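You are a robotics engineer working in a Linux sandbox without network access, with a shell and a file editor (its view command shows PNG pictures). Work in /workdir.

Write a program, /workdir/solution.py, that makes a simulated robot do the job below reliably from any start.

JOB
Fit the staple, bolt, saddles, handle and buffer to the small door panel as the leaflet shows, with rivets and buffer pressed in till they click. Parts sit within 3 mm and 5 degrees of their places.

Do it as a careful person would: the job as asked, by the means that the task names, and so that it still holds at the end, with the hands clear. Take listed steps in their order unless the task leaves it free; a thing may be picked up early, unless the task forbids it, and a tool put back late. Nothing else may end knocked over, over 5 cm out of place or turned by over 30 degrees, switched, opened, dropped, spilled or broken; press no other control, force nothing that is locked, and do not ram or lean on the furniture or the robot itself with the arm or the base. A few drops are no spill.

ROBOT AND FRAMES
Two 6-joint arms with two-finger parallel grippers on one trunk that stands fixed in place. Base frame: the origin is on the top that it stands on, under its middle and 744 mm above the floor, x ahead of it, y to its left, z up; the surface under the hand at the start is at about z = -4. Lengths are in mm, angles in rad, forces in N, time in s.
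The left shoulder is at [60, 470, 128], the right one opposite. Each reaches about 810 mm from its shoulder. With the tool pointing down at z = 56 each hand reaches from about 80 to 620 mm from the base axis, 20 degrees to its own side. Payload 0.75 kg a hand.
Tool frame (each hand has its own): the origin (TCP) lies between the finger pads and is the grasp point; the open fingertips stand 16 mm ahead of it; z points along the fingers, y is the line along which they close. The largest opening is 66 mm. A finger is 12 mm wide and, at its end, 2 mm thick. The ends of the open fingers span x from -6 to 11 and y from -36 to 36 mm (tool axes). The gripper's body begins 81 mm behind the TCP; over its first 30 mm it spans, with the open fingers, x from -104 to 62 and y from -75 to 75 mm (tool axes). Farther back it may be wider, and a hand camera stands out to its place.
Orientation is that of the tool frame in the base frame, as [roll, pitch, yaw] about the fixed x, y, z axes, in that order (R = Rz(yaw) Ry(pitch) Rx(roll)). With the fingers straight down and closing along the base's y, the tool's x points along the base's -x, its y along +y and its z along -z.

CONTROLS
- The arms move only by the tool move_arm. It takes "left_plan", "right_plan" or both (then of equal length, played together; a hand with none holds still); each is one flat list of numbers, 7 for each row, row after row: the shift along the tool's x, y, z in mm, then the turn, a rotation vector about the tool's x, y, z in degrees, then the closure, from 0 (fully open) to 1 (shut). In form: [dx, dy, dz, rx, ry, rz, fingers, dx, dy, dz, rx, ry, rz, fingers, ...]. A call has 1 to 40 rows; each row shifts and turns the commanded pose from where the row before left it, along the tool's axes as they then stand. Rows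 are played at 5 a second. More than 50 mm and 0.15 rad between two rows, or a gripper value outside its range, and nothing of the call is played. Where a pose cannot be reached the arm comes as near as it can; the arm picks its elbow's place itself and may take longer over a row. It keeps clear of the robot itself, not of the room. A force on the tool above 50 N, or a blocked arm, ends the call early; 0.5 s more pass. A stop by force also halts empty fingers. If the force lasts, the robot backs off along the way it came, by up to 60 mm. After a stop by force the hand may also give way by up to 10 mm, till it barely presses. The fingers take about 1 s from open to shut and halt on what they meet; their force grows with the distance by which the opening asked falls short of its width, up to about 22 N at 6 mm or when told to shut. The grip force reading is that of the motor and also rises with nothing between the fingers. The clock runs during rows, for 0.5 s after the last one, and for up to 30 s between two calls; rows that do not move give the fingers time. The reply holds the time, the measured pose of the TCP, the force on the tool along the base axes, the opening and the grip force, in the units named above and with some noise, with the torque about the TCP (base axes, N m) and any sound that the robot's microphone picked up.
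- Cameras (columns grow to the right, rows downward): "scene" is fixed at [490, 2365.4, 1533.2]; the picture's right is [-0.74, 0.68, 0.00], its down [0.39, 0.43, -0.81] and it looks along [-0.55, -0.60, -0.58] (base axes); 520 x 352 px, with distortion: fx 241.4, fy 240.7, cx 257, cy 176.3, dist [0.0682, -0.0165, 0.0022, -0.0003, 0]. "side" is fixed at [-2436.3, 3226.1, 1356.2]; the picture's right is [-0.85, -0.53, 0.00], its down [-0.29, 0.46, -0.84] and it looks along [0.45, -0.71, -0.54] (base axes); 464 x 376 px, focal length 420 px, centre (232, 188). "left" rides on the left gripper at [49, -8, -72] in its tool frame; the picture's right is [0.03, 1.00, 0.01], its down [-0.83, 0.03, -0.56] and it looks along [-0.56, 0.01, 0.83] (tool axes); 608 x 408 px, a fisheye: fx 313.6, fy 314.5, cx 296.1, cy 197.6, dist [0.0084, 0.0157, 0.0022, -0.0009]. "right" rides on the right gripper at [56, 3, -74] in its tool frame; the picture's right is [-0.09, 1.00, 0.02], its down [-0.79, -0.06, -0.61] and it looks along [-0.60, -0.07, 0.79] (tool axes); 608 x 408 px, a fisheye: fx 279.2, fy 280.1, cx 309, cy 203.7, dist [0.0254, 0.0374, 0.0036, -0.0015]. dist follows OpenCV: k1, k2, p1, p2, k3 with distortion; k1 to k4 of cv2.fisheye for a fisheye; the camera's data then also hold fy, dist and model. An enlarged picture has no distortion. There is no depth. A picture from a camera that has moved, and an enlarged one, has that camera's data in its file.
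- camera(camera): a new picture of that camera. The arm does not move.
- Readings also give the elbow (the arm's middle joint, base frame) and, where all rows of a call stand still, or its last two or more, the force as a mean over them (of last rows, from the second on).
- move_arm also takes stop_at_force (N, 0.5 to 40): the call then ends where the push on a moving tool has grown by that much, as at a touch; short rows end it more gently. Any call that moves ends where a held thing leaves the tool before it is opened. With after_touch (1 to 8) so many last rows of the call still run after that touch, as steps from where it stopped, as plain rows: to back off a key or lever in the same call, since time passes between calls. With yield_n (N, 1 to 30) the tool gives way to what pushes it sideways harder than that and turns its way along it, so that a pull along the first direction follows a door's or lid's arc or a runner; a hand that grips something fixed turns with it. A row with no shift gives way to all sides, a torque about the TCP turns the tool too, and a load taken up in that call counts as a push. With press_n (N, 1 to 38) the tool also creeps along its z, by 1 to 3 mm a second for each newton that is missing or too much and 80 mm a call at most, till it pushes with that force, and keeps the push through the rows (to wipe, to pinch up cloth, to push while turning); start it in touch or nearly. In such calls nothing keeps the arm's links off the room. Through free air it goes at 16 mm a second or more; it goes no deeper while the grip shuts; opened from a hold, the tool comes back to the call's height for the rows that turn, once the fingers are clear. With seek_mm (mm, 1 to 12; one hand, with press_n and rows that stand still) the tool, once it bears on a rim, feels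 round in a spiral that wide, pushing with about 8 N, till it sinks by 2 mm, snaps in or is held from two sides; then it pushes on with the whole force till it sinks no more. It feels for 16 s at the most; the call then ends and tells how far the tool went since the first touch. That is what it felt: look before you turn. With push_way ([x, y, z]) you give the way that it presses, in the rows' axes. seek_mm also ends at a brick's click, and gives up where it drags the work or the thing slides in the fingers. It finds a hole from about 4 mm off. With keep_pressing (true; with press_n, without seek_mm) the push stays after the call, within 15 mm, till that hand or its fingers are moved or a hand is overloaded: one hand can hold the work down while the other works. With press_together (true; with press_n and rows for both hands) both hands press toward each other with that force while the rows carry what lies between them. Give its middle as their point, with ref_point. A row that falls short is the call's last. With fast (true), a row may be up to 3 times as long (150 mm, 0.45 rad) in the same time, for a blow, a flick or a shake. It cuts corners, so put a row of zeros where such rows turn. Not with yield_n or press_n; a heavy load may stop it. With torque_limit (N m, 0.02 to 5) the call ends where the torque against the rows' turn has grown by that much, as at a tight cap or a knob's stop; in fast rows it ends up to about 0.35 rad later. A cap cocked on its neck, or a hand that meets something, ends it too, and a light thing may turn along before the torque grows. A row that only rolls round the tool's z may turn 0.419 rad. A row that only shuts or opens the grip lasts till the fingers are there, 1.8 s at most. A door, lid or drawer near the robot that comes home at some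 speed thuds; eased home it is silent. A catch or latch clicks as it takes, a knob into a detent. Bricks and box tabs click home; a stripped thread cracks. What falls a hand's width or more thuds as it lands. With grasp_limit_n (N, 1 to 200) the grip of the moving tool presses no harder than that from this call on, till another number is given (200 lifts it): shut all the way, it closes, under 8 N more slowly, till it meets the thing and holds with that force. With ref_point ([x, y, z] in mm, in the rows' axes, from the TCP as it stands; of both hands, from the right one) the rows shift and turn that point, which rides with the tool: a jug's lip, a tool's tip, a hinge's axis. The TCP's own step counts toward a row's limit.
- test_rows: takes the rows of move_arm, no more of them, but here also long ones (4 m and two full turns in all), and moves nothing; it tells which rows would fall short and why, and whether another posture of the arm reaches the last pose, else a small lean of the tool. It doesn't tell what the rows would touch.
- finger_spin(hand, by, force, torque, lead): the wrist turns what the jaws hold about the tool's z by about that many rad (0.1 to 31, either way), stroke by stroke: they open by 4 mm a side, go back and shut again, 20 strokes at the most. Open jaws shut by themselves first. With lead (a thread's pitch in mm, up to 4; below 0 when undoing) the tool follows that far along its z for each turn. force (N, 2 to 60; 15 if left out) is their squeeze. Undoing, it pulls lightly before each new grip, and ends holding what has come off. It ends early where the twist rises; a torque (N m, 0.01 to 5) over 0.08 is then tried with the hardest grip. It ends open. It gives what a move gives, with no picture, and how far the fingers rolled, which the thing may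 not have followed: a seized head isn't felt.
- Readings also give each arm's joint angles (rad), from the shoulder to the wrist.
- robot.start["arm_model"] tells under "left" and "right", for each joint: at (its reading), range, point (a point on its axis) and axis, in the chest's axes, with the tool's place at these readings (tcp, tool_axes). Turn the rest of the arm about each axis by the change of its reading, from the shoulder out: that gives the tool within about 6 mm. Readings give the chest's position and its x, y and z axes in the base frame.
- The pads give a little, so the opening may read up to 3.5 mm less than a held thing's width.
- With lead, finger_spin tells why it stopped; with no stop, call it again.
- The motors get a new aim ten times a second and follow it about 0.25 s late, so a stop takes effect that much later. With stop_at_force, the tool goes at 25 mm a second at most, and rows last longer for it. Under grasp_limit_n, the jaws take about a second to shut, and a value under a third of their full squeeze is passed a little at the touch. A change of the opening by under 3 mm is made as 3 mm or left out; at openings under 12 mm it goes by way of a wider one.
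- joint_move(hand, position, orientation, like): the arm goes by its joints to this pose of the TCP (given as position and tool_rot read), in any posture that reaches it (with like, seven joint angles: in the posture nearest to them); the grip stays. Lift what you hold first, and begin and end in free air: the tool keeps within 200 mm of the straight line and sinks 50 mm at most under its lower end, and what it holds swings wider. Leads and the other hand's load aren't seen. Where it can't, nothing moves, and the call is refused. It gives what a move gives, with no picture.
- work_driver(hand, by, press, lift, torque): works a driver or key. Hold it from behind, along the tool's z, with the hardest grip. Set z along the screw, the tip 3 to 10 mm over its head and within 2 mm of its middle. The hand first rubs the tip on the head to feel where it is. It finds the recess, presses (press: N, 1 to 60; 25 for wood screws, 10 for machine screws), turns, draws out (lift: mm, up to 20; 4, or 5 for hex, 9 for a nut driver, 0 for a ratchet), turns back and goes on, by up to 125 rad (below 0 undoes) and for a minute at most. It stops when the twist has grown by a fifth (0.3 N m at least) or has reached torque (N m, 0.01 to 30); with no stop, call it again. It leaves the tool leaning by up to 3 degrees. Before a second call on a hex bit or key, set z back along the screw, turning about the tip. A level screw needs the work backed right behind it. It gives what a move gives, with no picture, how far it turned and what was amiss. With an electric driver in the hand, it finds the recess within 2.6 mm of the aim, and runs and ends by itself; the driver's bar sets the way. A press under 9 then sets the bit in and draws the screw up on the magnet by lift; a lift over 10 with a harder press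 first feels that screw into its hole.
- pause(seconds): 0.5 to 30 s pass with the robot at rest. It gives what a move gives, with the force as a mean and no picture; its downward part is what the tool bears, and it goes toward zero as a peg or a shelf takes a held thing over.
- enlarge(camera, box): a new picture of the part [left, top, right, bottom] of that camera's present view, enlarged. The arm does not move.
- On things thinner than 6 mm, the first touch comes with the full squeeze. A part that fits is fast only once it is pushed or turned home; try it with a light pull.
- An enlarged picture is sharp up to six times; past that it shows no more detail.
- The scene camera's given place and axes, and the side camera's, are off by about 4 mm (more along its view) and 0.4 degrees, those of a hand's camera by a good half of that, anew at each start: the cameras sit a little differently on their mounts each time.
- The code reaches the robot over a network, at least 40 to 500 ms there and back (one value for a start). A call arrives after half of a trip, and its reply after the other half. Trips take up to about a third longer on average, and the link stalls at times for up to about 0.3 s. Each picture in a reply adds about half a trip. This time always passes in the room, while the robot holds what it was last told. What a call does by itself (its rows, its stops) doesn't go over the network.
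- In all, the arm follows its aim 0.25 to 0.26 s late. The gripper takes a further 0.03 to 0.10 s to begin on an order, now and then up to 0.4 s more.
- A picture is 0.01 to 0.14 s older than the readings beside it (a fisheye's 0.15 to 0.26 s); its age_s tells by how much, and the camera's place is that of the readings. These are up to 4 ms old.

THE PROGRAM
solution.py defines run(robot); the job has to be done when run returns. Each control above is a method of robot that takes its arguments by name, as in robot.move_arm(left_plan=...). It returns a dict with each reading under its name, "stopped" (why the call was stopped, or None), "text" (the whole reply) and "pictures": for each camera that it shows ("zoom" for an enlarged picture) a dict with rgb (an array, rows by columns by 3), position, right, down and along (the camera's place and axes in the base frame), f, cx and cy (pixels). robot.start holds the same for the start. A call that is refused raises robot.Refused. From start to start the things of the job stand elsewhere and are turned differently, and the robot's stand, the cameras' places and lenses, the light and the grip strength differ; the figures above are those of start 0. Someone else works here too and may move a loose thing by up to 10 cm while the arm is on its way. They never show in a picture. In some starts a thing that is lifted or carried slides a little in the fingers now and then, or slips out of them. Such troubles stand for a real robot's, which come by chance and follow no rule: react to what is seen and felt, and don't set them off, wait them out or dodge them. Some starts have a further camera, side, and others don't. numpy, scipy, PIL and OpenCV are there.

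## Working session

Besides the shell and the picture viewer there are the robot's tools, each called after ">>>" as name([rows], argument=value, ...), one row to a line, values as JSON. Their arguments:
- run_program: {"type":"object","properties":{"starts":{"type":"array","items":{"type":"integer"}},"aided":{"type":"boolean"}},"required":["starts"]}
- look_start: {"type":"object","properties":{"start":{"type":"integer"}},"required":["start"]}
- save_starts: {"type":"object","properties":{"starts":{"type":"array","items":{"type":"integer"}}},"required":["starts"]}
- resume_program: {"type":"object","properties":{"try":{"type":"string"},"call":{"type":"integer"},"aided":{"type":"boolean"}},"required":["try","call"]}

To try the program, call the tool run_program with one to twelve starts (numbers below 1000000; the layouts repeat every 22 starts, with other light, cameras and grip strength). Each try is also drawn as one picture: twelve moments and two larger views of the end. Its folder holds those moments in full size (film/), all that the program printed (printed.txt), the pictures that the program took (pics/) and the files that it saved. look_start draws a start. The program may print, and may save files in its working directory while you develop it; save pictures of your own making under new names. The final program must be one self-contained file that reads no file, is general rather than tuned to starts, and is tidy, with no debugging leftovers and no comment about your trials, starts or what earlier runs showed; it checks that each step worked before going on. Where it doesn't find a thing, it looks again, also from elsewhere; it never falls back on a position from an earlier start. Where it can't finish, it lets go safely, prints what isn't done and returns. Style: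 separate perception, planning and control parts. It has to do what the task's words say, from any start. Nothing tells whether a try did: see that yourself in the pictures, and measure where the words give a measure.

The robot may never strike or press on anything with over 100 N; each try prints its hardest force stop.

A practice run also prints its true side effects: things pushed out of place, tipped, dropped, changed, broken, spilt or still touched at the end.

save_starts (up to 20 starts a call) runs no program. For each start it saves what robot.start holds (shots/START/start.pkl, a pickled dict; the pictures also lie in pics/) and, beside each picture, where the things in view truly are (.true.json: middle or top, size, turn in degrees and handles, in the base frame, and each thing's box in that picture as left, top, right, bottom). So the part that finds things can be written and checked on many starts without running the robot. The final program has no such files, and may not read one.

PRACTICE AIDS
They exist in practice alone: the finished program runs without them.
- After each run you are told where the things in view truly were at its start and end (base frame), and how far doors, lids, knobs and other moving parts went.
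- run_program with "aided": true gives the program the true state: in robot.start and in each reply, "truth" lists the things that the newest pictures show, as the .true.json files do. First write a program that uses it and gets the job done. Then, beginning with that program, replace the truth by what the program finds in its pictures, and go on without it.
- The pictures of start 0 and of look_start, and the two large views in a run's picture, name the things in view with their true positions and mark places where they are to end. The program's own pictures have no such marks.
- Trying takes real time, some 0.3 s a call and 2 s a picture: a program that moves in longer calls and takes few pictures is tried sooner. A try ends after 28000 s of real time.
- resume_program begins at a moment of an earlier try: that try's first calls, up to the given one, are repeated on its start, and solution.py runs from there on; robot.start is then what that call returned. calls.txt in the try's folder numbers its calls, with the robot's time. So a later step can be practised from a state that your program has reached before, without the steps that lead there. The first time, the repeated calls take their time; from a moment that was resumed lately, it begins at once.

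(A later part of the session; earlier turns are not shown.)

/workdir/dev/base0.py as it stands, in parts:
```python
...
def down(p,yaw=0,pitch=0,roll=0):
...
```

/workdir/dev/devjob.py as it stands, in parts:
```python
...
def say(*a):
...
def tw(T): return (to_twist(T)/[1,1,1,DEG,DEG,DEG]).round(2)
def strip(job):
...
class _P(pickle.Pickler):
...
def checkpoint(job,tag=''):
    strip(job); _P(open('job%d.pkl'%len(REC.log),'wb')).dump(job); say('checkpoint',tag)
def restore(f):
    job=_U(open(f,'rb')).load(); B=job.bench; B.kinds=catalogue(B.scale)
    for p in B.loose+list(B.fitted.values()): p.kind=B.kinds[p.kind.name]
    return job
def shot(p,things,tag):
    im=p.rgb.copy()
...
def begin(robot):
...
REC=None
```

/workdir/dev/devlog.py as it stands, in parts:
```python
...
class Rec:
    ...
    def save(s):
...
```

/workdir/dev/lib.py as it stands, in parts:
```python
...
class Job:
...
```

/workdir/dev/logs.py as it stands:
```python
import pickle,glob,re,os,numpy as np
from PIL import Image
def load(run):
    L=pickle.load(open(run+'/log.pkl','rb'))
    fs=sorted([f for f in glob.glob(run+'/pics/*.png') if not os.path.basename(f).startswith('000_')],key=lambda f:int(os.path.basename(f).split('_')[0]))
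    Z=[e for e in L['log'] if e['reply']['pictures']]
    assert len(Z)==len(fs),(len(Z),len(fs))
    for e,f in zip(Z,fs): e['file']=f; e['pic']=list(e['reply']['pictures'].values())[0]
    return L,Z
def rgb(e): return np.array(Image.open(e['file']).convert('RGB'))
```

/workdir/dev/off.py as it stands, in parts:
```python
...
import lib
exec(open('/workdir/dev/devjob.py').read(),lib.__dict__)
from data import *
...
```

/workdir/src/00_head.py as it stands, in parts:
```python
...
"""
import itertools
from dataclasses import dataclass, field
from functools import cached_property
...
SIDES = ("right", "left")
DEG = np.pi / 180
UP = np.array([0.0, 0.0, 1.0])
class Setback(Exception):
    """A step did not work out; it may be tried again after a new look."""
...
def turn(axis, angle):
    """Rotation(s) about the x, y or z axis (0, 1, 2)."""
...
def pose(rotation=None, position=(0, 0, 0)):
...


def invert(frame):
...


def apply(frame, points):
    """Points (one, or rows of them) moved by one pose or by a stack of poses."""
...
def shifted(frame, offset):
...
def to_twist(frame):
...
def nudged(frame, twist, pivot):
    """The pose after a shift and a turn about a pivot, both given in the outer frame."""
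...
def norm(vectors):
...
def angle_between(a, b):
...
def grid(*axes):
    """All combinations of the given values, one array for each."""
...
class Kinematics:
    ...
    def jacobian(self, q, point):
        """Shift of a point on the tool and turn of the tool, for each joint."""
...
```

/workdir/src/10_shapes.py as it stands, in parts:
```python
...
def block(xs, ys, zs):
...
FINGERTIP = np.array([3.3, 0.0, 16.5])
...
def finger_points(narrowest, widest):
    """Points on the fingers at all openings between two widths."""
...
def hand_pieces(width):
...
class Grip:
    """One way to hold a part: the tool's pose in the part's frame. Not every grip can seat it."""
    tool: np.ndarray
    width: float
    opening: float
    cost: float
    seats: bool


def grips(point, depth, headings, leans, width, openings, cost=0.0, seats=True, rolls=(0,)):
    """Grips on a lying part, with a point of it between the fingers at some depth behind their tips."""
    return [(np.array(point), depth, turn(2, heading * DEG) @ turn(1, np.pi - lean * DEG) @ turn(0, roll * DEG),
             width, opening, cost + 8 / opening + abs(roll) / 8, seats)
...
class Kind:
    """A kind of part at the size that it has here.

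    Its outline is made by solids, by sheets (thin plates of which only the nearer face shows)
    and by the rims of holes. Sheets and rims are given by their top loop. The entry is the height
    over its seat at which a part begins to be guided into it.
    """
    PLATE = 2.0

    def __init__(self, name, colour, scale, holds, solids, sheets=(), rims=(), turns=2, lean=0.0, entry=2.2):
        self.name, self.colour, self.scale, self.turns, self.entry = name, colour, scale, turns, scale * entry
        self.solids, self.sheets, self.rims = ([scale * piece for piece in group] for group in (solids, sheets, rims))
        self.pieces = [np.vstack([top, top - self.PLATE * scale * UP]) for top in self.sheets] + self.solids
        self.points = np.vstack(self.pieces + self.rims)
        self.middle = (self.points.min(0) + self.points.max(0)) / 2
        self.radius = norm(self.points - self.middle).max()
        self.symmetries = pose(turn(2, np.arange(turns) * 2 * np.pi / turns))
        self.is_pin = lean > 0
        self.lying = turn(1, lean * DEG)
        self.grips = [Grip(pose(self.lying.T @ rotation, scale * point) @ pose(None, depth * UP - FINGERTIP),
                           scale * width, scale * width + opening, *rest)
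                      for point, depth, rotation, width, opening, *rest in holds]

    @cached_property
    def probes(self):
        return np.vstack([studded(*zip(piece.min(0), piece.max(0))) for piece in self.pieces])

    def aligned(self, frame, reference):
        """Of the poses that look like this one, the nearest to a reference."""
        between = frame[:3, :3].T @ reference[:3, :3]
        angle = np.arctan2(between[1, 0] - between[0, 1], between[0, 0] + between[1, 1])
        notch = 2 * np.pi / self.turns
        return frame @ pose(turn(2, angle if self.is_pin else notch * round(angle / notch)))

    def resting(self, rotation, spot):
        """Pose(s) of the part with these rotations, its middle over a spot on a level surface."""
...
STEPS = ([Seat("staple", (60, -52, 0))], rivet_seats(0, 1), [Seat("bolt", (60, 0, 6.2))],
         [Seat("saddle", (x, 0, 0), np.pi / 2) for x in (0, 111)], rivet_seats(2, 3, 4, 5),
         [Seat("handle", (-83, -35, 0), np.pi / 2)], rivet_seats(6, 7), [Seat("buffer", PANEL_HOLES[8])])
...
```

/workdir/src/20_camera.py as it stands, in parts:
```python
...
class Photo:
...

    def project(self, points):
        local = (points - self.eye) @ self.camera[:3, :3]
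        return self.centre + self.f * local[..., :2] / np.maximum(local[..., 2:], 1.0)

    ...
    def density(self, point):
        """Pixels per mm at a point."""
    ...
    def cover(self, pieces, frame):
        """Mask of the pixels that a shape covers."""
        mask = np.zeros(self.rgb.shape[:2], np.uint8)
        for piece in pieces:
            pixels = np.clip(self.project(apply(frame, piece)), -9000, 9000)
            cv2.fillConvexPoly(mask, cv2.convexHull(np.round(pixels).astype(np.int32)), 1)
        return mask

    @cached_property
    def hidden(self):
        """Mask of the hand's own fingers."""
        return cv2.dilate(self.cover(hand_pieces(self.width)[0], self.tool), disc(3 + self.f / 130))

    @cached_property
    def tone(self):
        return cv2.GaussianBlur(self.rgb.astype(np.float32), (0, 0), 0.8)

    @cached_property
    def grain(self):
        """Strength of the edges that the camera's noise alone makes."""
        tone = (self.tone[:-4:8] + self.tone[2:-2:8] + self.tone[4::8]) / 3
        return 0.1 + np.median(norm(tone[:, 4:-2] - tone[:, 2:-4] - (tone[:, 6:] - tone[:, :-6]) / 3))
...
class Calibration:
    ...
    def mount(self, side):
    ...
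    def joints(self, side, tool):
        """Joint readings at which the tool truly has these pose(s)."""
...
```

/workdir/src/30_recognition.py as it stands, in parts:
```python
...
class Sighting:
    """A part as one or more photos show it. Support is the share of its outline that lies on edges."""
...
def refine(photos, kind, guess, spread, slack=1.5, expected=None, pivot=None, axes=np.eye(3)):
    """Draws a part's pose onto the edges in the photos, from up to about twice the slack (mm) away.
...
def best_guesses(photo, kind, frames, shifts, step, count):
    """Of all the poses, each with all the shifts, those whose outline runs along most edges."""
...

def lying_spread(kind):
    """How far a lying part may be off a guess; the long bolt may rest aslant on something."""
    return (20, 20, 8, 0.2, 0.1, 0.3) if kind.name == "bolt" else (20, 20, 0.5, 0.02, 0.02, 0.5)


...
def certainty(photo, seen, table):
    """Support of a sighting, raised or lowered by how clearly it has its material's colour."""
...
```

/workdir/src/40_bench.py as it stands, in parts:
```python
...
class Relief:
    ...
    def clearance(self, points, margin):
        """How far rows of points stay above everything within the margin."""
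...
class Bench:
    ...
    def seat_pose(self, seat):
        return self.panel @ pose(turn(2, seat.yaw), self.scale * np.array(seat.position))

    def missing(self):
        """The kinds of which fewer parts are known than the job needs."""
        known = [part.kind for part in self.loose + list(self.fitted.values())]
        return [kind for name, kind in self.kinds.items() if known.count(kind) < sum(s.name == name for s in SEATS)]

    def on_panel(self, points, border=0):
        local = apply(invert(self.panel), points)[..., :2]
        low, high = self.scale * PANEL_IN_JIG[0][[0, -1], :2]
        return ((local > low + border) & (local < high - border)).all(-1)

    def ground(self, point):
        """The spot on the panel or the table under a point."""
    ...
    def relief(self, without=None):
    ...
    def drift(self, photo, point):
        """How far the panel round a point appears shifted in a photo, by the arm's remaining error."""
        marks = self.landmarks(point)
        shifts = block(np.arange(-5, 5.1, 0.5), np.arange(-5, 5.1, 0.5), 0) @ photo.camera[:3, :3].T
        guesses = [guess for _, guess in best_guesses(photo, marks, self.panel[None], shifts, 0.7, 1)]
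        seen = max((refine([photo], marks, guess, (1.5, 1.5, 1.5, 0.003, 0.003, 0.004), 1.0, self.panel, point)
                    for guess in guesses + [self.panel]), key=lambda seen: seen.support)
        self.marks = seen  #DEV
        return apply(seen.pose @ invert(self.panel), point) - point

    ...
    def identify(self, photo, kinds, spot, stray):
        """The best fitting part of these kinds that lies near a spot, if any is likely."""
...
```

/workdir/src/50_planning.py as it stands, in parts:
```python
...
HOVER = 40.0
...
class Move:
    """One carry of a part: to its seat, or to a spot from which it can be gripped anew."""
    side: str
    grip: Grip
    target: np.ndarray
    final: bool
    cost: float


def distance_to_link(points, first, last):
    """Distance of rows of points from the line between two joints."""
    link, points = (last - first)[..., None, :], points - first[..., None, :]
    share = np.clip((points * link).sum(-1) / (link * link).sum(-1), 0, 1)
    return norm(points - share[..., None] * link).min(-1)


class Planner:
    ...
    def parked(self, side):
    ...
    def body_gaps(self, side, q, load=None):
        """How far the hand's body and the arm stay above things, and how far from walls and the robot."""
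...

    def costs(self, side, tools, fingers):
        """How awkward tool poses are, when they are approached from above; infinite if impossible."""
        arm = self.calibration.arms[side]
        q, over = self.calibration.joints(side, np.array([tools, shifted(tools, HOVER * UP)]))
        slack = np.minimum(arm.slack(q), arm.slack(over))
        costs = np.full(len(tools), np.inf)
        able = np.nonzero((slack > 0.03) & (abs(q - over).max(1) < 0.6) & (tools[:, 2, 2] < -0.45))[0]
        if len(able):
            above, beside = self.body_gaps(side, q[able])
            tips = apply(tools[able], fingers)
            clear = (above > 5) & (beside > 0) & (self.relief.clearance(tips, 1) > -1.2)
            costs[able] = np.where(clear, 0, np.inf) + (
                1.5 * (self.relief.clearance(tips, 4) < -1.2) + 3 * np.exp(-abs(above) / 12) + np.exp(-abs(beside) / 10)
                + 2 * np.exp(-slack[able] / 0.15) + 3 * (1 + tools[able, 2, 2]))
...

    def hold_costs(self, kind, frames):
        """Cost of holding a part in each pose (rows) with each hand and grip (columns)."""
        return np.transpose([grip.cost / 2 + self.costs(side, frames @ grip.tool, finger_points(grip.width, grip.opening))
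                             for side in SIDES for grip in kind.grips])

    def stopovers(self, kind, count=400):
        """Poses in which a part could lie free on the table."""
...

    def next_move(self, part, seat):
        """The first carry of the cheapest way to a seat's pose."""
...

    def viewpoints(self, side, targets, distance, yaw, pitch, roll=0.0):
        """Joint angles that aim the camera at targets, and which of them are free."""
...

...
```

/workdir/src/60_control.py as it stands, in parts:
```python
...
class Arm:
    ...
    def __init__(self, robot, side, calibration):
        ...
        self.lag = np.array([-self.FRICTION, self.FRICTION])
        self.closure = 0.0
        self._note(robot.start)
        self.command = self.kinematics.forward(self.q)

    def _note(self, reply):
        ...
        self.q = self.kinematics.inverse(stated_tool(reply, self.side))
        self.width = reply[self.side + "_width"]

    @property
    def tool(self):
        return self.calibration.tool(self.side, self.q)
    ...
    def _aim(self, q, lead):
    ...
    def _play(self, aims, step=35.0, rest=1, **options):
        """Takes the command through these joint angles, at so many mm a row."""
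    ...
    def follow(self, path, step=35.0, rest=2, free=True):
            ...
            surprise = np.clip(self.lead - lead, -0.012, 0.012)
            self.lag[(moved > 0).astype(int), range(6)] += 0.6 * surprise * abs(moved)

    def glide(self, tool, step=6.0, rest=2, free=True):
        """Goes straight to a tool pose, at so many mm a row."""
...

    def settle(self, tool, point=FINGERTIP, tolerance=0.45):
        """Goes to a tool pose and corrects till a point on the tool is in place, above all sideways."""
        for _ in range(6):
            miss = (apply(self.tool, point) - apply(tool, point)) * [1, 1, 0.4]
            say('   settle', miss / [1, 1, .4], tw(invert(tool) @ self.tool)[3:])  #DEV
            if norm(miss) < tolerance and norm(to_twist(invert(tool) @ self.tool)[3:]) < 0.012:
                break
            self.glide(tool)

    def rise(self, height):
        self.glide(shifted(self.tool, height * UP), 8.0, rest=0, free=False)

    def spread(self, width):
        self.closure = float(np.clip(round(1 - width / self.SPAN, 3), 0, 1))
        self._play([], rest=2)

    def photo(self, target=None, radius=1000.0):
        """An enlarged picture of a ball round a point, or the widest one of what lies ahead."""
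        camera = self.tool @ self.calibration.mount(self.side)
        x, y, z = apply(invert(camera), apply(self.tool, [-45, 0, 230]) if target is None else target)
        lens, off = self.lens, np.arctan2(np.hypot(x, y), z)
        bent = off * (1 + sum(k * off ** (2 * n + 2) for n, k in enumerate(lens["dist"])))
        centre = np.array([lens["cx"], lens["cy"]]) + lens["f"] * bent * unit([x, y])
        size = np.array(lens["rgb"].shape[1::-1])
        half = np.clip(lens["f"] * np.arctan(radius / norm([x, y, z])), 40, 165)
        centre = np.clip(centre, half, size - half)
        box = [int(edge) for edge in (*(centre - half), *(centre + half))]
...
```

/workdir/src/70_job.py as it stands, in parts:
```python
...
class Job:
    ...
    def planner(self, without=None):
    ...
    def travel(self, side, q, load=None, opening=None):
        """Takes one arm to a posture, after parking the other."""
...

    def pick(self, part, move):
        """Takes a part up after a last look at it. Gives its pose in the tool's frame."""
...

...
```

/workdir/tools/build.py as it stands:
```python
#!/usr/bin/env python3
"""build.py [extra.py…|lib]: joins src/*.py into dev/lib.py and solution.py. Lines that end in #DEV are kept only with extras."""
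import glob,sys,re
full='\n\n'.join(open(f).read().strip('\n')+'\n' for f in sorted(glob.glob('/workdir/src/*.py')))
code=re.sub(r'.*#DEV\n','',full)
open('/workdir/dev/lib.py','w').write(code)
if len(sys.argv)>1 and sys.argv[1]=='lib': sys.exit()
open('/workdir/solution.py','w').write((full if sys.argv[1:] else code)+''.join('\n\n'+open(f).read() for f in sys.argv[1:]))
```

```bash
cd /workdir && python3 - <<'E'
s=open('src/00_head.py').read()
s=s.replace("import itertools\nfrom dataclasses import dataclass, field","import copy\nimport itertools\nfrom dataclasses import dataclass")
open('src/00_head.py','w').write(s)

s=open('src/10_shapes.py').read()
s=s.replace('''in holds]

''','''in holds]
        self.proud = self.is_pin * self.entry / 4
        for grip in self.grips if self.is_pin else ():
            tips = apply(self.resting(self.lying, np.zeros(3)) @ grip.tool, finger_points(grip.width, grip.opening))
            grip.tool = shifted(grip.tool, -tips[:, 2].min() * self.lying[2])

''')
s=s.replace('''    over its seat at which a part begins to be guided into it.
''','''    over its seat at which a part begins to be guided into it. Pins (rivets and the buffer) lie on
    their side, are gripped with the fingertips on the table and are let go while they stand proud.
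''')
s=s.replace('''    def aligned(self''','''    @cached_property
    def seated(self):
        """What shows of the part when it is in its seat."""
        return Kind(self.name, self.colour, self.scale, [], [self.solids[0] / self.scale]) if self.is_pin else self

    def aligned(self''')
open('src/10_shapes.py','w').write(s)

s=open('src/20_camera.py').read()
s=s.replace('''    def project(self, points):''','''    def correct(self, offset):
        self.tool, self.camera, self.eye = shifted(self.tool, offset), shifted(self.camera, offset), self.eye + offset

    def without(self, pieces, frame, margin):
        """The same photo with a shape, and so many mm round it, masked."""
        photo = copy.copy(self)
        outside = cv2.distanceTransform(1 - self.cover(pieces, frame), cv2.DIST_L2, 3)
        photo.hidden = self.hidden | (outside <= margin * self.density(frame[:3, 3]))
        return photo

    def project(self, points):''')
open('src/20_camera.py','w').write(s)

s=open('src/30_recognition.py').read()
s=s.replace('''def lying_spread''','''def find_held(photos, kind, held):
    """The part in the hand that took the first photo. It may have slid or turned between the pads."""
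    tool = photos[0].tool
    axes, pivot = tool[:3, :3], apply(tool, FINGERTIP - 4 * UP)
    step = np.clip(kind.radius / 40, 0.7, 1.5)
    frames = np.array([nudged(tool @ held, np.append(np.zeros(3), angle * DEG * axes[:, 1]), pivot)
                       for angle in range(-48, 49, 4)])
    span = np.arange(-9, 9.1, step)
    slid = [frame for _, frame in best_guesses(photos[0], kind, frames, block(span, 0, span) @ axes.T, step, 3)]
    sightings = [refine(photos, kind, guess, (1, 0.7, 1, 0.012, 0.06, 0.012), 1.2, pivot=pivot, axes=axes)
                 for guess in [tool @ held] + slid]
    return max(sightings, key=lambda seen: seen.support + 0.05 * (seen is sightings[0]))


def lying_spread''')
open('src/30_recognition.py','w').write(s)

s=open('src/40_bench.py').read()
s=s.replace("        self.marks = seen  #DEV\n","        MARKS.append(Sighting(marks, self.panel, seen.support, seen.shown))  #DEV\n")
s=s.replace("        return apply(seen.pose @ invert(self.panel), point) - point","        return (apply(seen.pose @ invert(self.panel), point) - point) * (seen.support > 0.3)")
s=s.replace('''        return self.panel @ pose(turn(2, seat.yaw), self.scale * np.array(seat.position))
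''','''        return self.panel @ pose(turn(2, seat.yaw), self.scale * np.array(seat.position))

    def find_seated(self, photos, seat):
        """The part that stands at or near a seat, if one shows there."""
        kind, frame = self.kinds[seat.name], self.seat_pose(seat)
        spread = (1, 1, 2, 0.02, 0.02, 0.01) if kind.is_pin else (2, 2, 1, 0.03, 0.03, 0.05)
        seen = max((refine(photos, kind.seated, shifted(frame, lift * UP), spread, slack)
                    for lift, slack in ((0, 0.6), (1, 1.5), (3, 1.5))), key=lambda seen: seen.support)
        sure = certainty(photos[0], seen, self.wood[photos[0].side]) > 0.5 if kind.is_pin else seen.support > 0.42
        say(' seated', seat.name, tw(invert(frame) @ seen.pose), round(seen.support, 2), round(certainty(photos[0], seen, self.wood[photos[0].side]), 2))  #DEV
        for k, photo in enumerate(photos): shot(photo, [seen], 'seated%d' % k)  #DEV
        return Sighting(kind, seen.pose, seen.support, seen.shown) if sure else None
''')
open('src/40_bench.py','w').write(s)

s=open('src/50_planning.py').read()
a=s.index('    def costs(self'); b=s.index('    def stopovers')
s=s[:a]+'''    def costs(self, side, tools, fingers, leeway=0.0):
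        """How awkward tool poses are, when they are approached from above; infinite if impossible."""
        arm = self.calibration.arms[side]
        q, over = self.calibration.joints(side, np.array([tools, shifted(tools, HOVER * UP)]))
        slack = np.minimum(arm.slack(q), arm.slack(over))
        costs = np.full(len(tools), np.inf)
        able = np.nonzero((slack > 0.02 - leeway / 40) & (abs(q - over).max(1) < 0.6) & (tools[:, 2, 2] < -0.4))[0]
        if len(able):
            above, beside = self.body_gaps(side, q[able])
            tips = apply(tools[able], fingers)
            clear = (above > 5 - 2 * leeway) & (beside > -2 * leeway) & (self.relief.clearance(tips, 1) > -1.2 - leeway)
            watcher = self.calibration.tool(other(side), self.parked(other(side))) @ self.calibration.mount(other(side))
            screens = angle_between(tools[able, :3, 2], tips[:, 0] - watcher[:3, 3]) < 45 * DEG
            costs[able] = np.where(clear, 0, np.inf) + (
                1.5 * (self.relief.clearance(tips, 4) < -1.2) + 3 * np.exp(-abs(above) / 12) + np.exp(-abs(beside) / 10)
                + 2 * np.exp(-slack[able] / 0.15) + 3 * (1 + tools[able, 2, 2])
                + 4 * (screens & self.bench.on_panel(tips[:, 0])))
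        return costs

    def hold_costs(self, holds, frames):
        """Cost of holding a part in each pose (rows) with each pair of hand and grip (columns)."""
        return np.transpose([grip.cost / 2 + self.costs(side, frames @ grip.tool, grip.fingers) for side, grip in holds])

'''+s[b:]
a=s.index('    def next_move'); b=s.index('    def viewpoints')
s=s[:a]+'''    def next_move(self, part, seat, failed, detour):
        """The first carry of the cheapest way to a seat, straight or by a detour. Failed grips count against it."""
        kind = part.kind
        holds = list(itertools.product(SIDES, kind.grips))
        taking = self.hold_costs(holds, part.pose[None])[0] + [4 * failed.count(grip) for _, grip in holds]
        keep = [k for k, (_, grip) in enumerate(holds) if grip.seats or k in np.argsort(taking)[:5]]
        holds, taking = [holds[k] for k in keep], taking[keep]
        targets = shifted(self.bench.seat_pose(seat), kind.proud * UP) @ kind.symmetries
        leaving = np.where([grip.seats for _, grip in holds], self.hold_costs(holds, targets), np.inf)
        if detour and np.isfinite(taking.min()):
            stops = self.stopovers(kind)
            holding, onward = self.hold_costs(holds, stops), leaving
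            for _ in range(3):
                onward = np.vstack([leaving, holding + 4 + (holding + onward.min(0)).min(1, keepdims=True)])
            targets, leaving = np.vstack([targets, stops]), onward
        total = taking + leaving
        target, hold = np.unravel_index(total.argmin(), total.shape)
        return Move(part, *holds[hold], targets[target], target < kind.turns, total.min())

    def refuge(self, move, held, tool):
        """A carry to the nearest free spot where a part can be laid down as it now sits in the hand."""
        kind = move.part.kind
        stops = self.stopovers(kind)
        costs = self.costs(move.side, stops @ invert(held), move.grip.fingers, 2)
        twists = to_twist(invert(tool) @ stops @ invert(held))
        costs += norm(twists[:, :3]) / 100 + norm(twists[:, 3:])
        if not np.isfinite(costs.min()):
            raise Setback(f"there is no room to lay the {kind.name} down")
        return Move(move.part, move.side, move.grip, stops[costs.argmin()], False, costs.min())

    def pressing(self, point, busy):
        """The hand and the tool pose that put the shut fingertips on a point."""
        yaw, lean = grid(np.arange(0, 360, 15) * DEG, np.array([0, -10, 10]) * DEG)
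        rotations = turn(2, yaw) @ turn(1, np.pi - lean)
        tools = pose(rotations, point - rotations @ FINGERTIP)
        costs = np.array([self.costs(side, tools, finger_points(0, 4)) + (side != busy)
                          + abs(self.calibration.joints(side, tools)[:, 5]) / 10 for side in SIDES])
        if not np.isfinite(costs.min()):
            raise Setback("there is no room to press")
        side, best = np.unravel_index(costs.argmin(), costs.shape)
        return SIDES[side], tools[best]

'''+s[b:]
s=s.replace("    side: str\n    grip: Grip","    part: Sighting\n    side: str\n    grip: Grip")
s=s.replace('''def distance_to_link''','''def other(side):
    return SIDES[1 - SIDES.index(side)]


def distance_to_link''')
open('src/50_planning.py','w').write(s)

s=open('src/10_shapes.py').read()
s=s.replace('''    seats: bool
''','''    seats: bool

    @cached_property
    def fingers(self):
        return finger_points(self.width, self.opening)
''').replace("@ grip.tool, finger_points(grip.width, grip.opening))","@ grip.tool, grip.fingers)")
open('src/10_shapes.py','w').write(s)

s=open('src/60_control.py').read()
s=s.replace("        self.closure = 0.0\n","        self.closure, self.clicks = 0.0, 0\n")
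s=s.replace('''reply[self.side + "_width"]
''','''reply[self.side + "_width"]
        self.clicks += any(word in str(reply.get("heard")) for word in ("snap", "click"))
        if reply.get('heard') or reply.get('stopped'): say('!!', reply.get('heard'), reply.get('stopped'))  #DEV
''')
s=s.replace("0.6 * surprise","0.35 * surprise")
s=s.replace("tolerance=0.45):","tolerance=0.6):").replace("for _ in range(6):\n            miss","for _ in range(8):\n            miss").replace("* [1, 1, 0.4]\n","* [1, 1, 0.3]\n").replace("miss / [1, 1, .4]","miss / [1, 1, .3]")
s=s.replace("            say('   settle', miss / [1, 1, .3], tw(invert(tool) @ self.tool)[3:])  #DEV\n","")
s=s.replace('''            self.glide(tool)

''','''            self.glide(tool)
        say('   settle', _, apply(self.tool, point) - apply(tool, point))  #DEV

    def press(self, tool):
        """Pushes straight down with the fingertips at a pose, ever harder till it clicks, and eases off."""
        self.glide(tool, 2.0, free=False)
        q, clicks = self.calibration.joints(self.side, tool), self.clicks
        torque = -self.kinematics.jacobian(q, apply(tool, FINGERTIP))[2] / 1000
        lead = np.clip(torque / 0.03, -1, 1) * self.FRICTION
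        for push in range(5, 100, 5):
            self._play([self._aim(q, lead + push * self.GIVE * torque)], 2.0, rest=3)
            force = norm(self.reply.get(self.side + "_mean force", self.reply[self.side + "_contact_force"]))
            strayed = apply(self.tool, FINGERTIP) - apply(tool, FINGERTIP)
            if self.clicks > clicks or force > 43 or norm(strayed[:2]) > 4.5 or strayed[2] < -4:
                break
        say(' press', push, round(force, 1), strayed, self.clicks - clicks)  #DEV
        self._play([self._aim(q, 0)], 8.0, rest=0)

''')
open('src/60_control.py','w').write(s)

s=open('src/70_job.py').read()
a=s.index('    def pick(')
s=s[:a]+'''    def choose(self, seat, failed):
        """The next carry for a seat, of the loose part that is easiest to bring there."""
        moves = []
        for detour in (False, True):
            for part in [part for part in self.bench.loose if part.kind.name == seat.name]:
                moves.append(self.planner(part).next_move(part, seat, failed, detour))
                if moves[-1].cost < (14 if detour else 4):
                    break
            best = min(moves, key=lambda move: move.cost, default=None)
            if best and best.cost < (np.inf if detour else 11):
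                say('move', seat.name, best.side, best.final, round(best.cost, 1), best.part.middle, 'grip', best.part.kind.grips.index(best.grip))  #DEV
                return best
        raise Setback(f"no {seat.name} that can be gripped was found")

    def pick(self, move):
        """Takes a part up after a last look at it. Gives its pose in the tool's frame."""
        bench, part, grip, kind = self.bench, move.part, move.grip, move.part.kind
        over = self.calibration.joints(move.side, shifted(part.pose @ grip.tool, HOVER * UP))
        arm = self.travel(move.side, over, opening=grip.opening)
        photo = arm.photo(part.middle, kind.radius + 20)
        seen = bench.identify(photo, [kind], bench.ground(part.middle), 0.05)
        shot(photo, [seen], 'pick')  #DEV
        if not seen:
            raise Setback(f"the {kind.name} is no longer where it was")
        say(' pick moved', seen.middle - part.middle, round(seen.support, 2), round(seen.shown, 2))  #DEV
        part.pose = kind.aligned(seen.pose, part.pose)
        tool = part.pose @ grip.tool
        arm.glide(shifted(tool, 26 * UP))
        arm.settle(shifted(tool, 15 * UP), tolerance=0.9)
        arm.glide(shifted(tool, -2 * UP * kind.is_pin), 3.0, free=False)
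        say(' at grip', apply(arm.tool, FINGERTIP) - apply(tool, FINGERTIP))  #DEV
        held = shifted(invert(arm.tool) @ part.pose, np.zeros(3))
        held[1, 3] -= apply(held @ grip.tool, FINGERTIP)[1]
        arm.spread(0)
        say(' shut', arm.width, round(grip.width, 1), apply(arm.tool, FINGERTIP) - apply(tool, FINGERTIP))  #DEV
        bench.loose.remove(part)
        arm.rise(HOVER)
        return held

    def watch(self, arm, point, kind, frame):
        """Photos by both hands of a part near a point of the panel, each set right by the landmarks there."""
        middle = (point + frame[:3, 3]) / 2
        radius = max(kind.radius + 15, 55)
        photos = [arm.photo(middle, radius),
                  self.arms[other(arm.side)].photo(middle, radius).without(sum(hand_pieces(arm.width), []), arm.tool, 1.5)]
        for photo in photos:
            drift = self.bench.drift(photo.without(kind.pieces, frame, 2.5), point)
            say('  drift', photo.side, drift, round(MARKS[-1].support, 2), round(MARKS[-1].shown, 2))  #DEV
            photo.correct(-drift)
        return photos

    def gauge(self, arm, move, held):
        """Measures the part in the hand. Gives its pose there and the tool pose that puts it on its target."""
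        kind = move.part.kind
        if arm.width < max(move.grip.width - 5, 0.25 * move.grip.width):
            raise Setback(f"the {kind.name} is not in the hand")
        if move.final:
            photos = self.watch(arm, move.target[:3, 3], kind, arm.tool @ held)
        else:
            photos = [arm.photo(apply(arm.tool @ held, kind.middle), kind.radius + 20)]
        seen = find_held(photos, kind, held)
        say(' held', tw(invert(photos[0].tool @ held) @ seen.pose), round(seen.support, 2))  #DEV
        for k, photo in enumerate(photos): shot(photo, [seen] + MARKS[-1:] * int(move.final), 'held%d' % k)  #DEV
        held = invert(photos[0].tool) @ seen.pose
        drift = arm.tool[:3, 3] - photos[0].tool[:3, 3]
        return held, shifted(kind.aligned(move.target, seen.pose), drift) @ invert(held)

    def place(self, move, held):
        """Carries a part to its target and lets go once it has gone all the way down."""
        kind, grip = move.part.kind, move.grip
        over = self.calibration.joints(move.side, shifted(move.target @ grip.tool, HOVER * UP))
        arm = self.travel(move.side, over, apply(held, kind.probes))
        entry = kind.entry - kind.proud if move.final else 0
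        for _ in range(5):
            held, tool = self.gauge(arm, move, held)
            nose = apply(held, -kind.entry * kind.is_pin * UP)
            arm.glide(shifted(tool, (entry + 9) * UP))
            arm.settle(shifted(tool, (entry + 3.5) * UP), nose, 0.6 if move.final else 3)
            stages = (entry - 7, -1) if kind.is_pin and move.final else (-2,)
            for height in stages:
                arm.glide(shifted(tool, height * UP), 2.0, free=False)
                short = (apply(arm.tool, nose) - apply(tool, nose))[2]
                say(' down', apply(arm.tool, nose) - apply(tool, nose), round(height, 1), round(entry, 1), arm.reply[arm.side + '_mean force'])  #DEV
                home = not move.final or short < (entry - 3.5 if kind.is_pin else 1.2)
                if not home:
                    break
            if home:
                arm.spread(grip.opening)
                arm.glide(shifted(tool, HOVER * UP), rest=4, free=False)
                return
            shot(arm.photo(move.target[:3, 3], 40), [], 'stuck0'); shot(self.arms[other(arm.side)].photo(move.target[:3, 3], 40), [], 'stuck1')  #DEV
            arm.glide(shifted(tool, (entry + 18) * UP), rest=4, free=False)
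        raise Setback(f"the {kind.name} does not go into its seat")

    def inspect(self, arm, seat):
        bench, kind, frame = self.bench, self.bench.kinds[seat.name], self.bench.seat_pose(seat)
        seen = bench.find_seated(self.watch(arm, frame[:3, 3], kind.seated, frame), seat)
        if not seen:
            raise Setback(f"the {kind.name} is not in its seat")
        bench.fitted[seat] = seen

    def press(self, seat):
        """Presses a pin home; tells whether it clicked."""
        part = self.bench.fitted[seat]
        top = apply(self.bench.seat_pose(seat), part.kind.points[:, 2].max() * UP)
        side, tool = self.planner(part).pressing(top, self.busy)
        arm = self.travel(side, self.calibration.joints(side, shifted(tool, HOVER * UP)), opening=0)
        clicks = arm.clicks
        tool = shifted(tool, self.bench.drift(arm.photo(top, 60), top))
        arm.glide(shifted(tool, 14 * UP))
        arm.settle(shifted(tool, 7 * UP), tolerance=1.0)
        arm.press(tool)
        arm.rise(HOVER)
        return arm.clicks > clicks

    def fit(self, seat):
        while seat not in self.bench.fitted:
            move = self.choose(seat, [])
            self.place(move, self.pick(move))
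            if move.final:
                self.inspect(self.arms[move.side], seat)
            else:
                move.part.pose = move.target
                self.bench.loose.append(move.part)
            checkpoint(self)  #DEV
'''
open('src/70_job.py','w').write(s)
s=open('dev/devjob.py').read()
s+="MARKS=[]\n"
open('dev/devjob.py','w').write(s)
E
cat > dev/x_go.py <<'E'
def run(robot):
    robot=begin(robot)
    try:
        job=restore('/workdir/runs/015_start2/job19.pkl'); B=job.bench
        for step in STEPS:
            if all(s in B.fitted for s in step): continue
            for seat in step: job.fit(seat)
            for seat in step:
                if B.kinds[seat.name].is_pin: say('pressed',job.press(seat))
            checkpoint(job)
    finally: robot.save()
E
ls -la runs/015_start2/*.pkl; df -h /workdir | tail -1; python3 tools/build.py dev/devjob.py dev/x_go.py
```

```text
-rw-r--r-- 1 agent agent 29812705 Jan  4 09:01 runs/015_start2/job19.pkl
-rw-r--r-- 1 agent agent  1200185 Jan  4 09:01 runs/015_start2/log.pkl
/dev/vda        252G  2.4G   79G   3% /
```

>>> resume_program(try="015_start2", call=95, aided=true)

```text
start 2: the program crashed; ended at 189 s after 1 calls; force stops 0; side effects: none; picture: runs/020_start2/film.png
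truly, at the start (base frame, mm): wide-footed staple middle [261.0, -213.0, 4.0], turned -6.0 degrees; heavy hasp bolt middle [513.0, 385.0, -3.0], turned 126.0 degrees; bolt saddle middle [140.0, -362.0, -2.0], turned -101.0 degrees; bolt saddle middle [78.0, -145.0, -2.0], turned -140.0 degrees; pull handle middle [124.0, 228.0, 9.0], turned -92.0 degrees; brass rivet middle [456.0, -153.0, -5.0], turned -88.0 degrees; brass rivet middle [136.0, -286.0, -5.0], turned -173.0 degrees; brass rivet middle [408.0, -212.0, -5.0], turned 32.0 degrees; brass rivet middle [528.0, -280.0, -5.0], turned 28.0 degrees; brass rivet middle [446.0, 17.0, -5.0], turned 126.0 degrees; brass rivet middle [199.0, -416.0, -5.0], turned 176.0 degrees; brass rivet middle [359.0, -259.0, -5.0], turned -11.0 degrees; brass rivet middle [534.0, -320.0, -5.0], turned 31.0 degrees; rubber buffer middle [425.0, -302.0, 0.0], turned -69.0 degrees; hinge carton middle [174.0, 723.0, 1.0], turned 173.0 degrees
truly, at the end (base frame, mm): wide-footed staple middle [279.0, -83.0, 32.0], turned 93.0 degrees; heavy hasp bolt middle [513.0, 385.0, -3.0], turned 126.0 degrees; pull handle middle [124.0, 228.0, 9.0], turned -92.0 degrees; brass rivet middle [456.0, -153.0, -5.0], turned -88.0 degrees; brass rivet middle [136.0, -286.0, -5.0], turned -173.0 degrees; brass rivet middle [408.0, -212.0, -5.0], turned 32.0 degrees; brass rivet middle [528.0, -280.0, -5.0], turned 28.0 degrees; brass rivet middle [359.0, -259.0, -5.0], turned -11.0 degrees; brass rivet middle [534.0, -320.0, -5.0], turned 31.0 degrees; rubber buffer middle [425.0, -302.0, 0.0], turned -69.0 degrees; small door panel middle [292.0, -27.0, 10.0], turned -87.0 degrees; door leaflet middle [581.0, 22.0, 133.0], turned -86.0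 degrees; hinge carton middle [174.0, 723.0, 1.0], turned 173.0 degrees
Traceback (most recent call last):
  File "solution.py", line 1681, in run
    for seat in step: job.fit(seat)
                      ~~~~~~~^^^^^^
  File "solution.py", line 1628, in fit
    self.place(move, self.pick(move))
                     ~~~~~~~~~^^^^^^
  File "solution.py", line 1528, in pick
    arm = self.travel(move.side, over, opening=grip.opening)
  File "solution.py", line 1447, in travel
    arm.follow(path, rest=4)
    ~~~~~~~~~~^^^^^^^^^^^^^^
  File "solution.py", line 1359, in follow
    self._play(aims, step, rest)
    ~~~~~~~~~~^^^^^^^^^^^^^^^^^^
  File "solution.py", line 1339, in _play
    self._note(self.robot.move_arm(**plan, **options))
    ~~~~~~~~~~^^^^^^^^^^^^^^^^^^^^^^^^^^^^^^^^^^^^^^^^
  File "solution.py", line 1306, in _note
    self.clicks += any(word in str(reply.get("heard")) for word in ("snap", "click"))
    ^^^^^^^^^^^
AttributeError: 'Arm' object has no attribute 'clicks'
```

```bash
cd /workdir && cat runs/020_start2/notes.txt | cut -c1-200
```

```text
[0] move rivet right True 2.7 [ 360.72 -258.56   -4.24] grip 4
```

```bash
cd /workdir && python3 - <<'E'
s=open('dev/devjob.py').read()
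s=s.replace('''    strip(job); _P(open('job%d.pkl'%len(REC.log),'wb')).dump(job); say('checkpoint',tag)''',
'''    keep=job.bench.overviews,job.calibration.sightings
    job.bench.overviews=[copy.copy(next(p for p in keep[0] if p.side==s)) for s in SIDES]; job.calibration.sightings=[]
    strip(job); _P(open('job%d.pkl'%len(REC.log),'wb')).dump(job); say('checkpoint',tag,'wall %.0f'%(time.time()-REC.t0))
    job.bench.overviews,job.calibration.sightings=keep''')
s=s.replace('''    return job
''','''    if REC:
        fresh=Job(REC)
        for a,b in [(job,fresh)]+[(job.arms[s],fresh.arms[s]) for s in SIDES]:
            for k,v in b.__dict__.items(): a.__dict__.setdefault(k,v)
    return job
''')
open('dev/devjob.py','w').write(s)
s=open('dev/logs.py').read()
s=s.replace("    assert len(Z)==len(fs),(len(Z),len(fs))\n","    fs=fs[len(fs)-len(Z):]\n")
open('dev/logs.py','w').write(s)
E
python3 tools/build.py dev/devjob.py dev/x_go.py
```

```text
(no output)
```

>>> resume_program(try="015_start2", call=95, aided=true)

```text
start 2: the program crashed; ended at 185 s after 0 calls; force stops 0; side effects: none; picture: runs/021_start2/film.png
truly, at the start (base frame, mm): wide-footed staple middle [261.0, -213.0, 4.0], turned -6.0 degrees; heavy hasp bolt middle [513.0, 385.0, -3.0], turned 126.0 degrees; bolt saddle middle [140.0, -362.0, -2.0], turned -101.0 degrees; bolt saddle middle [78.0, -145.0, -2.0], turned -140.0 degrees; pull handle middle [124.0, 228.0, 9.0], turned -92.0 degrees; brass rivet middle [456.0, -153.0, -5.0], turned -88.0 degrees; brass rivet middle [136.0, -286.0, -5.0], turned -173.0 degrees; brass rivet middle [408.0, -212.0, -5.0], turned 32.0 degrees; brass rivet middle [528.0, -280.0, -5.0], turned 28.0 degrees; brass rivet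 middle [446.0, 17.0, -5.0], turned 126.0 degrees; brass rivet middle [199.0, -416.0, -5.0], turned 176.0 degrees; brass rivet middle [359.0, -259.0, -5.0], turned -11.0 degrees; brass rivet middle [534.0, -320.0, -5.0], turned 31.0 degrees; rubber buffer middle [425.0, -302.0, 0.0], turned -69.0 degrees; hinge carton middle [174.0, 723.0, 1.0], turned 173.0 degrees
truly, at the end (base frame, mm): wide-footed staple middle [279.0, -83.0, 32.0], turned 93.0 degrees; heavy hasp bolt middle [513.0, 385.0, -3.0], turned 126.0 degrees; bolt saddle middle [78.0, -145.0, -2.0], turned -140.0 degrees; pull handle middle [124.0, 228.0, 9.0], turned -92.0 degrees; brass rivet middle [408.0, -212.0, -5.0], turned 32.0 degrees; brass rivet middle [199.0, -416.0, -5.0], turned 176.0 degrees; brass rivet middle [359.0, -259.0, -5.0], turned -11.0 degrees; small door panel middle [292.0, -27.0, 10.0], turned -87.0 degrees; door leaflet middle [581.0, 22.0, 133.0], turned -86.0 degrees; hinge carton middle [174.0, 723.0, 1.0], turned 173.0 degrees
Traceback (most recent call last):
  File "solution.py", line 1685, in run
    job=restore('/workdir/runs/015_start2/job19.pkl'); B=job.bench
  File "solution.py", line 1664, in restore
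    fresh=Job(REC)
  File "solution.py", line 1431, in __init__
    self.calibration = Calibration(robot.start)
                       ~~~~~~~~~~~^^^^^^^^^^^^^
  File "solution.py", line 573, in __init__
    self.mounts = {side: invert(stated_tool(start, side)) @ stated_camera(start["pictures"][side])
                                                                          ~~~~~~~~~~~~~~~~~^^^^^^
KeyError: 'right'
```

```bash
cd /workdir && cat runs/021_start2/notes.txt | cut -c1-200
```

```text
cat: runs/021_start2/notes.txt: No such file or directory
```

```bash
cd /workdir && python3 - <<'E'
s=open('dev/devjob.py').read()
s=s.replace("fresh=Job(REC)","import types; fresh=Job(types.SimpleNamespace(start=pickle.load(open('/workdir/runs/014_start2/log.pkl','rb'))['start'],Refused=REC.Refused))")
open('dev/devjob.py','w').write(s)
E
python3 tools/build.py dev/devjob.py dev/x_go.py
```

```text
(no output)
```

>>> resume_program(try="015_start2", call=95, aided=true)

```text
start 2: the program crashed; ended at 351 s after 86 calls; force stops 0; side effects: none; picture: runs/022_start2/film.png
truly, at the start (base frame, mm): wide-footed staple middle [261.0, -213.0, 4.0], turned -6.0 degrees; heavy hasp bolt middle [513.0, 385.0, -3.0], turned 126.0 degrees; bolt saddle middle [140.0, -362.0, -2.0], turned -101.0 degrees; bolt saddle middle [78.0, -145.0, -2.0], turned -140.0 degrees; pull handle middle [124.0, 228.0, 9.0], turned -92.0 degrees; brass rivet middle [456.0, -153.0, -5.0], turned -88.0 degrees; brass rivet middle [136.0, -286.0, -5.0], turned -173.0 degrees; brass rivet middle [408.0, -212.0, -5.0], turned 32.0 degrees; brass rivet middle [528.0, -280.0, -5.0], turned 28.0 degrees; brass rivet middle [446.0, 17.0, -5.0], turned 126.0 degrees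; brass rivet middle [199.0, -416.0, -5.0], turned 176.0 degrees; brass rivet middle [359.0, -259.0, -5.0], turned -11.0 degrees; brass rivet middle [534.0, -320.0, -5.0], turned 31.0 degrees; rubber buffer middle [425.0, -302.0, 0.0], turned -69.0 degrees; hinge carton middle [174.0, 723.0, 1.0], turned 173.0 degrees
truly, at the end (base frame, mm): wide-footed staple middle [279.0, -82.0, 32.0], turned 92.0 degrees; heavy hasp bolt middle [294.0, -87.0, 25.0], turned -87.0 degrees; bolt saddle middle [140.0, -362.0, -2.0], turned -101.0 degrees; bolt saddle middle [78.0, -145.0, -2.0], turned -140.0 degrees; pull handle middle [124.0, 228.0, 9.0], turned -92.0 degrees; brass rivet middle [456.0, -153.0, -5.0], turned -88.0 degrees; brass rivet middle [136.0, -286.0, -5.0], turned -173.0 degrees; brass rivet middle [280.0, -105.0, 16.0], turned -66.0 degrees; brass rivet middle [528.0, -280.0, -5.0], turned 28.0 degrees; brass rivet middle [446.0, 17.0, -5.0], turned 126.0 degrees; brass rivet middle [199.0, -416.0, -5.0], turned 176.0 degrees; brass rivet middle [277.0, -60.0, 16.0], turned 141.0 degrees; brass rivet middle [534.0, -320.0, -5.0], turned 31.0 degrees; rubber buffer middle [425.0, -302.0, 0.0], turned -69.0 degrees; small door panel middle [291.0, -27.0, 10.0], turned -87.0 degrees; door leaflet middle [581.0, 22.0, 133.0], turned -86.0 degrees
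Traceback (most recent call last):
  File "solution.py", line 1688, in run
    for seat in step: job.fit(seat)
                      ~~~~~~~^^^^^^
  File "solution.py", line 1627, in fit
    move = self.choose(seat, [])
  File "solution.py", line 1522, in choose
    raise Setback(f"no {seat.name} that can be gripped was found")
<run_path>.Setback: no saddle that can be gripped was found
```

```bash
cd /workdir && cat runs/022_start2/notes.txt | cut -c1-200
```

```text
[0] move rivet right True 2.7 [ 360.72 -258.56   -4.24] grip 4
[2]  pick moved [ 0.22 -0.23  0.45] 0.58 1.0
[4]    settle 1 [0.67 0.1  0.44]
[5]  at grip [-0.5   0.06 -0.1 ]
[6]  shut 8.7 10.3 [-0.26 -1.05 -0.07]
[10]   drift right [0.18 0.12 0.24] 0.68 0.88
[10]   drift left [ 0.36  0.56 -0.93] 0.66 0.89
[10]  held [-0.06 -0.12 -0.49 -0.39 -1.21 -0.01] 0.61
[19]    settle 7 [-0.4  -1.2  -1.61]
[20]  down [-0.54  0.04  5.75] 5.0 12.0 [-0.08, 0.11, 0.89]
[21]  down [ 0.06 -0.09  1.45] -1 12.0 [-0.22, 0.42, 0.98]
[25]   drift right [-0.07 -0.02  0.08] 0.66 0.79
[25]   drift left [ 0.26  0.31 -0.86] 0.63 0.89
[25]  seated rivet [-0.11 -0.17  1.31 -0.24  0.16  0.04] 0.83 0.96
[25] checkpoint  wall 37
[25] move rivet right True 2.5 [ 409.02 -211.32   -4.14] grip 4
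[27]  pick moved [ 0.04 -0.26  0.38] 0.61 1.0
[29]    settle 1 [ 0.01 -0.75  0.06]
[30]  at grip [0.01 0.05 0.28]
[31]  shut 8.7 10.3 [-2.66  0.9  -0.09]
[35]   drift right [ 0.06 -0.09  0.01] 0.65 0.81
[35]   drift left [ 0.25  0.04 -1.08] 0.65 0.96
[35]  held [ 0.12  0.32  0.03  2.02 -1.04  0.04] 0.7
[38]    settle 2 [-0.1  -0.43 -0.68]
[39]  down [-0.23 -0.01  4.8 ] 5.0 12.0 [0.31, 0.25, 0.9]
[40]  down [-0.01  0.79  1.08] -1 12.0 [0.54, -0.87, 3.94]
[44]   drift right [-0.48 -0.14  0.17] 0.51 0.72
[44]   drift left [-0.01 -0.36 -1.16] 0.61 0.94
[44]  seated rivet [-0.46 -0.14  1.17 -0.32  0.86  0.04] 0.48 0.59
[44] checkpoint  wall 68
[48]    settle 1 [ 0.05 -0.42  0.34]
[50] !! snap None
[50]  press 5 2.8 [ 0.09 -0.63 -0.47] 1
[52] pressed True
[57]    settle 2 [ 0.2  -0.72 -0.21]
[60] !! snap None
[60]  press 10 10.5 [ 0.55 -0.48  0.38] 1
[62] pressed True
[62] checkpoint  wall 95
[62] move bolt left True 2.8 [511.96 386.42  -2.37] grip 14
[65]  pick moved [ 0.14 -0.11  0.74] 0.83 0.65
[69]    settle 3 [ 0.1   0.69 -0.85]
[70]  at grip [-0.57 -0.    0.1 ]
[71]  shut 27.3 28.1 [-0.55  0.55 -0.18]
[76]   drift left [-0.24 -0.29 -0.38] 0.5 0.22
[76]   drift right [-0.38  0.04 -0.64] 0.5 0.95
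[76]  held [-0.03  0.04  0.01  0.89 -0.21  0.45] 0.55
[81]    settle 4 [ 0.3  -0.23 -0.28]
[82]  down [ 0.46 -0.02  0.68] -2 19.7 [0.33, -1.23, 3.49]
[86]   drift left [-0.28  0.21  0.36] 0.53 0.35
[86]   drift right [-0.45  0.1  -0.31] 0.53 0.65
[86]  seated bolt [-0.24  1.01 -0.13 -0.49  0.06 -0.07] 0.51 0.76
[86] checkpoint  wall 134
[86] checkpoint  wall 134
```

```bash
cd /workdir && python3 tools/mont.py /tmp/m.png 4 -s 0.7 runs/022_start2/v00{35,44,76,86}*.jpg
```

```text
(no output)
```

View /tmp/m.png

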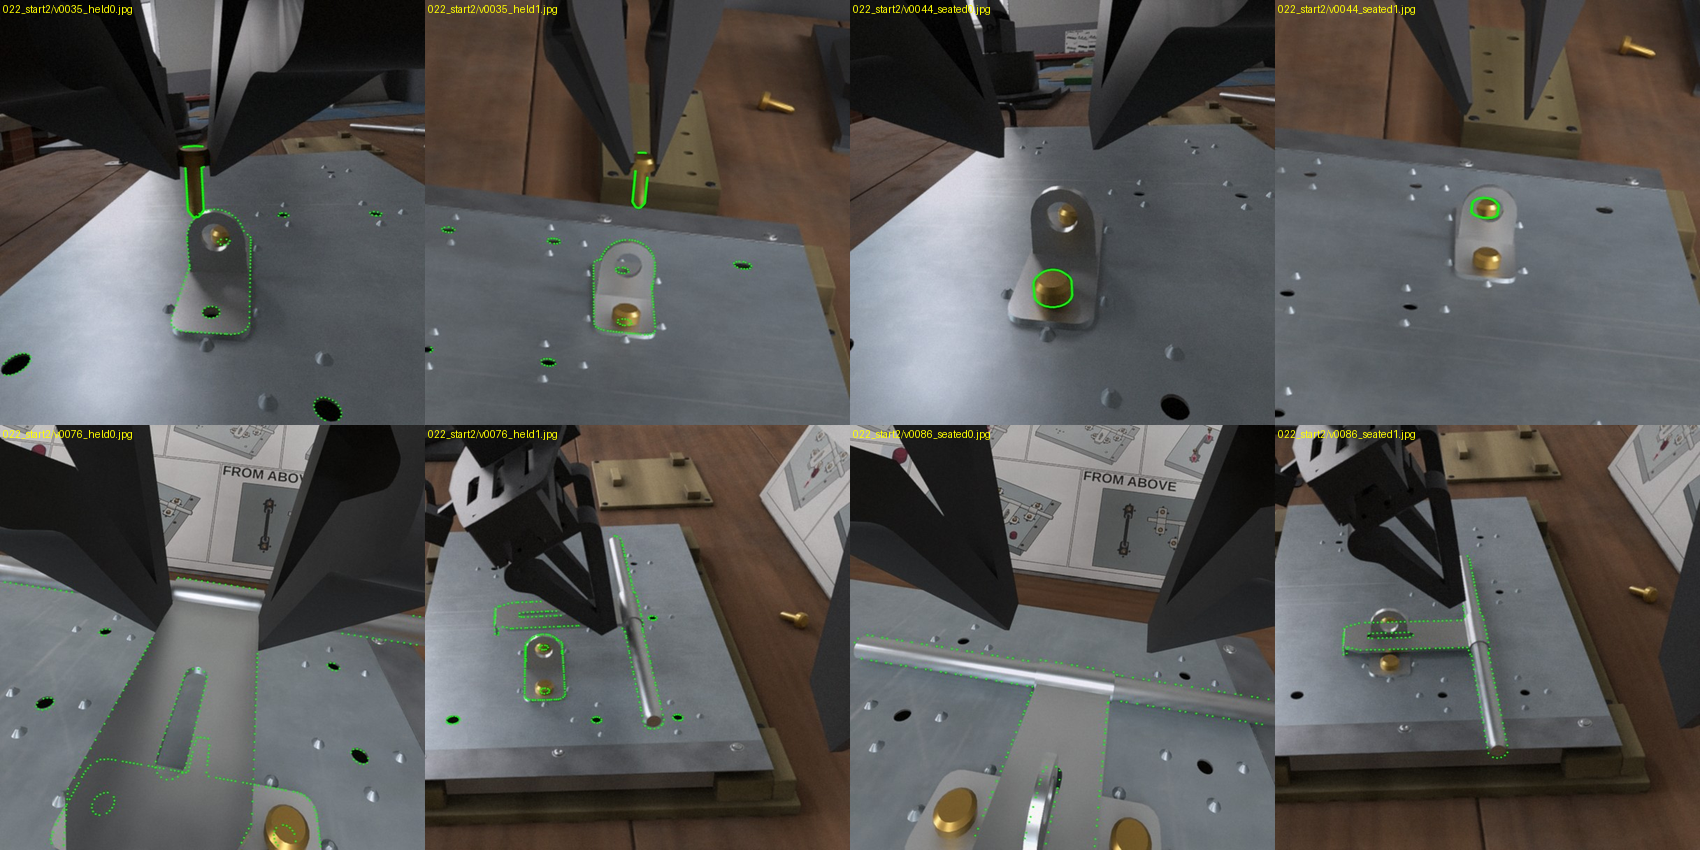

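```bash
cd /workdir && python3 tools/mont.py /tmp/m.png 2 -s 1.35 runs/022_start2/v00{65_pick,76_held0,86_seated0,86_seated1}.jpg
```

```text
(no output)
```

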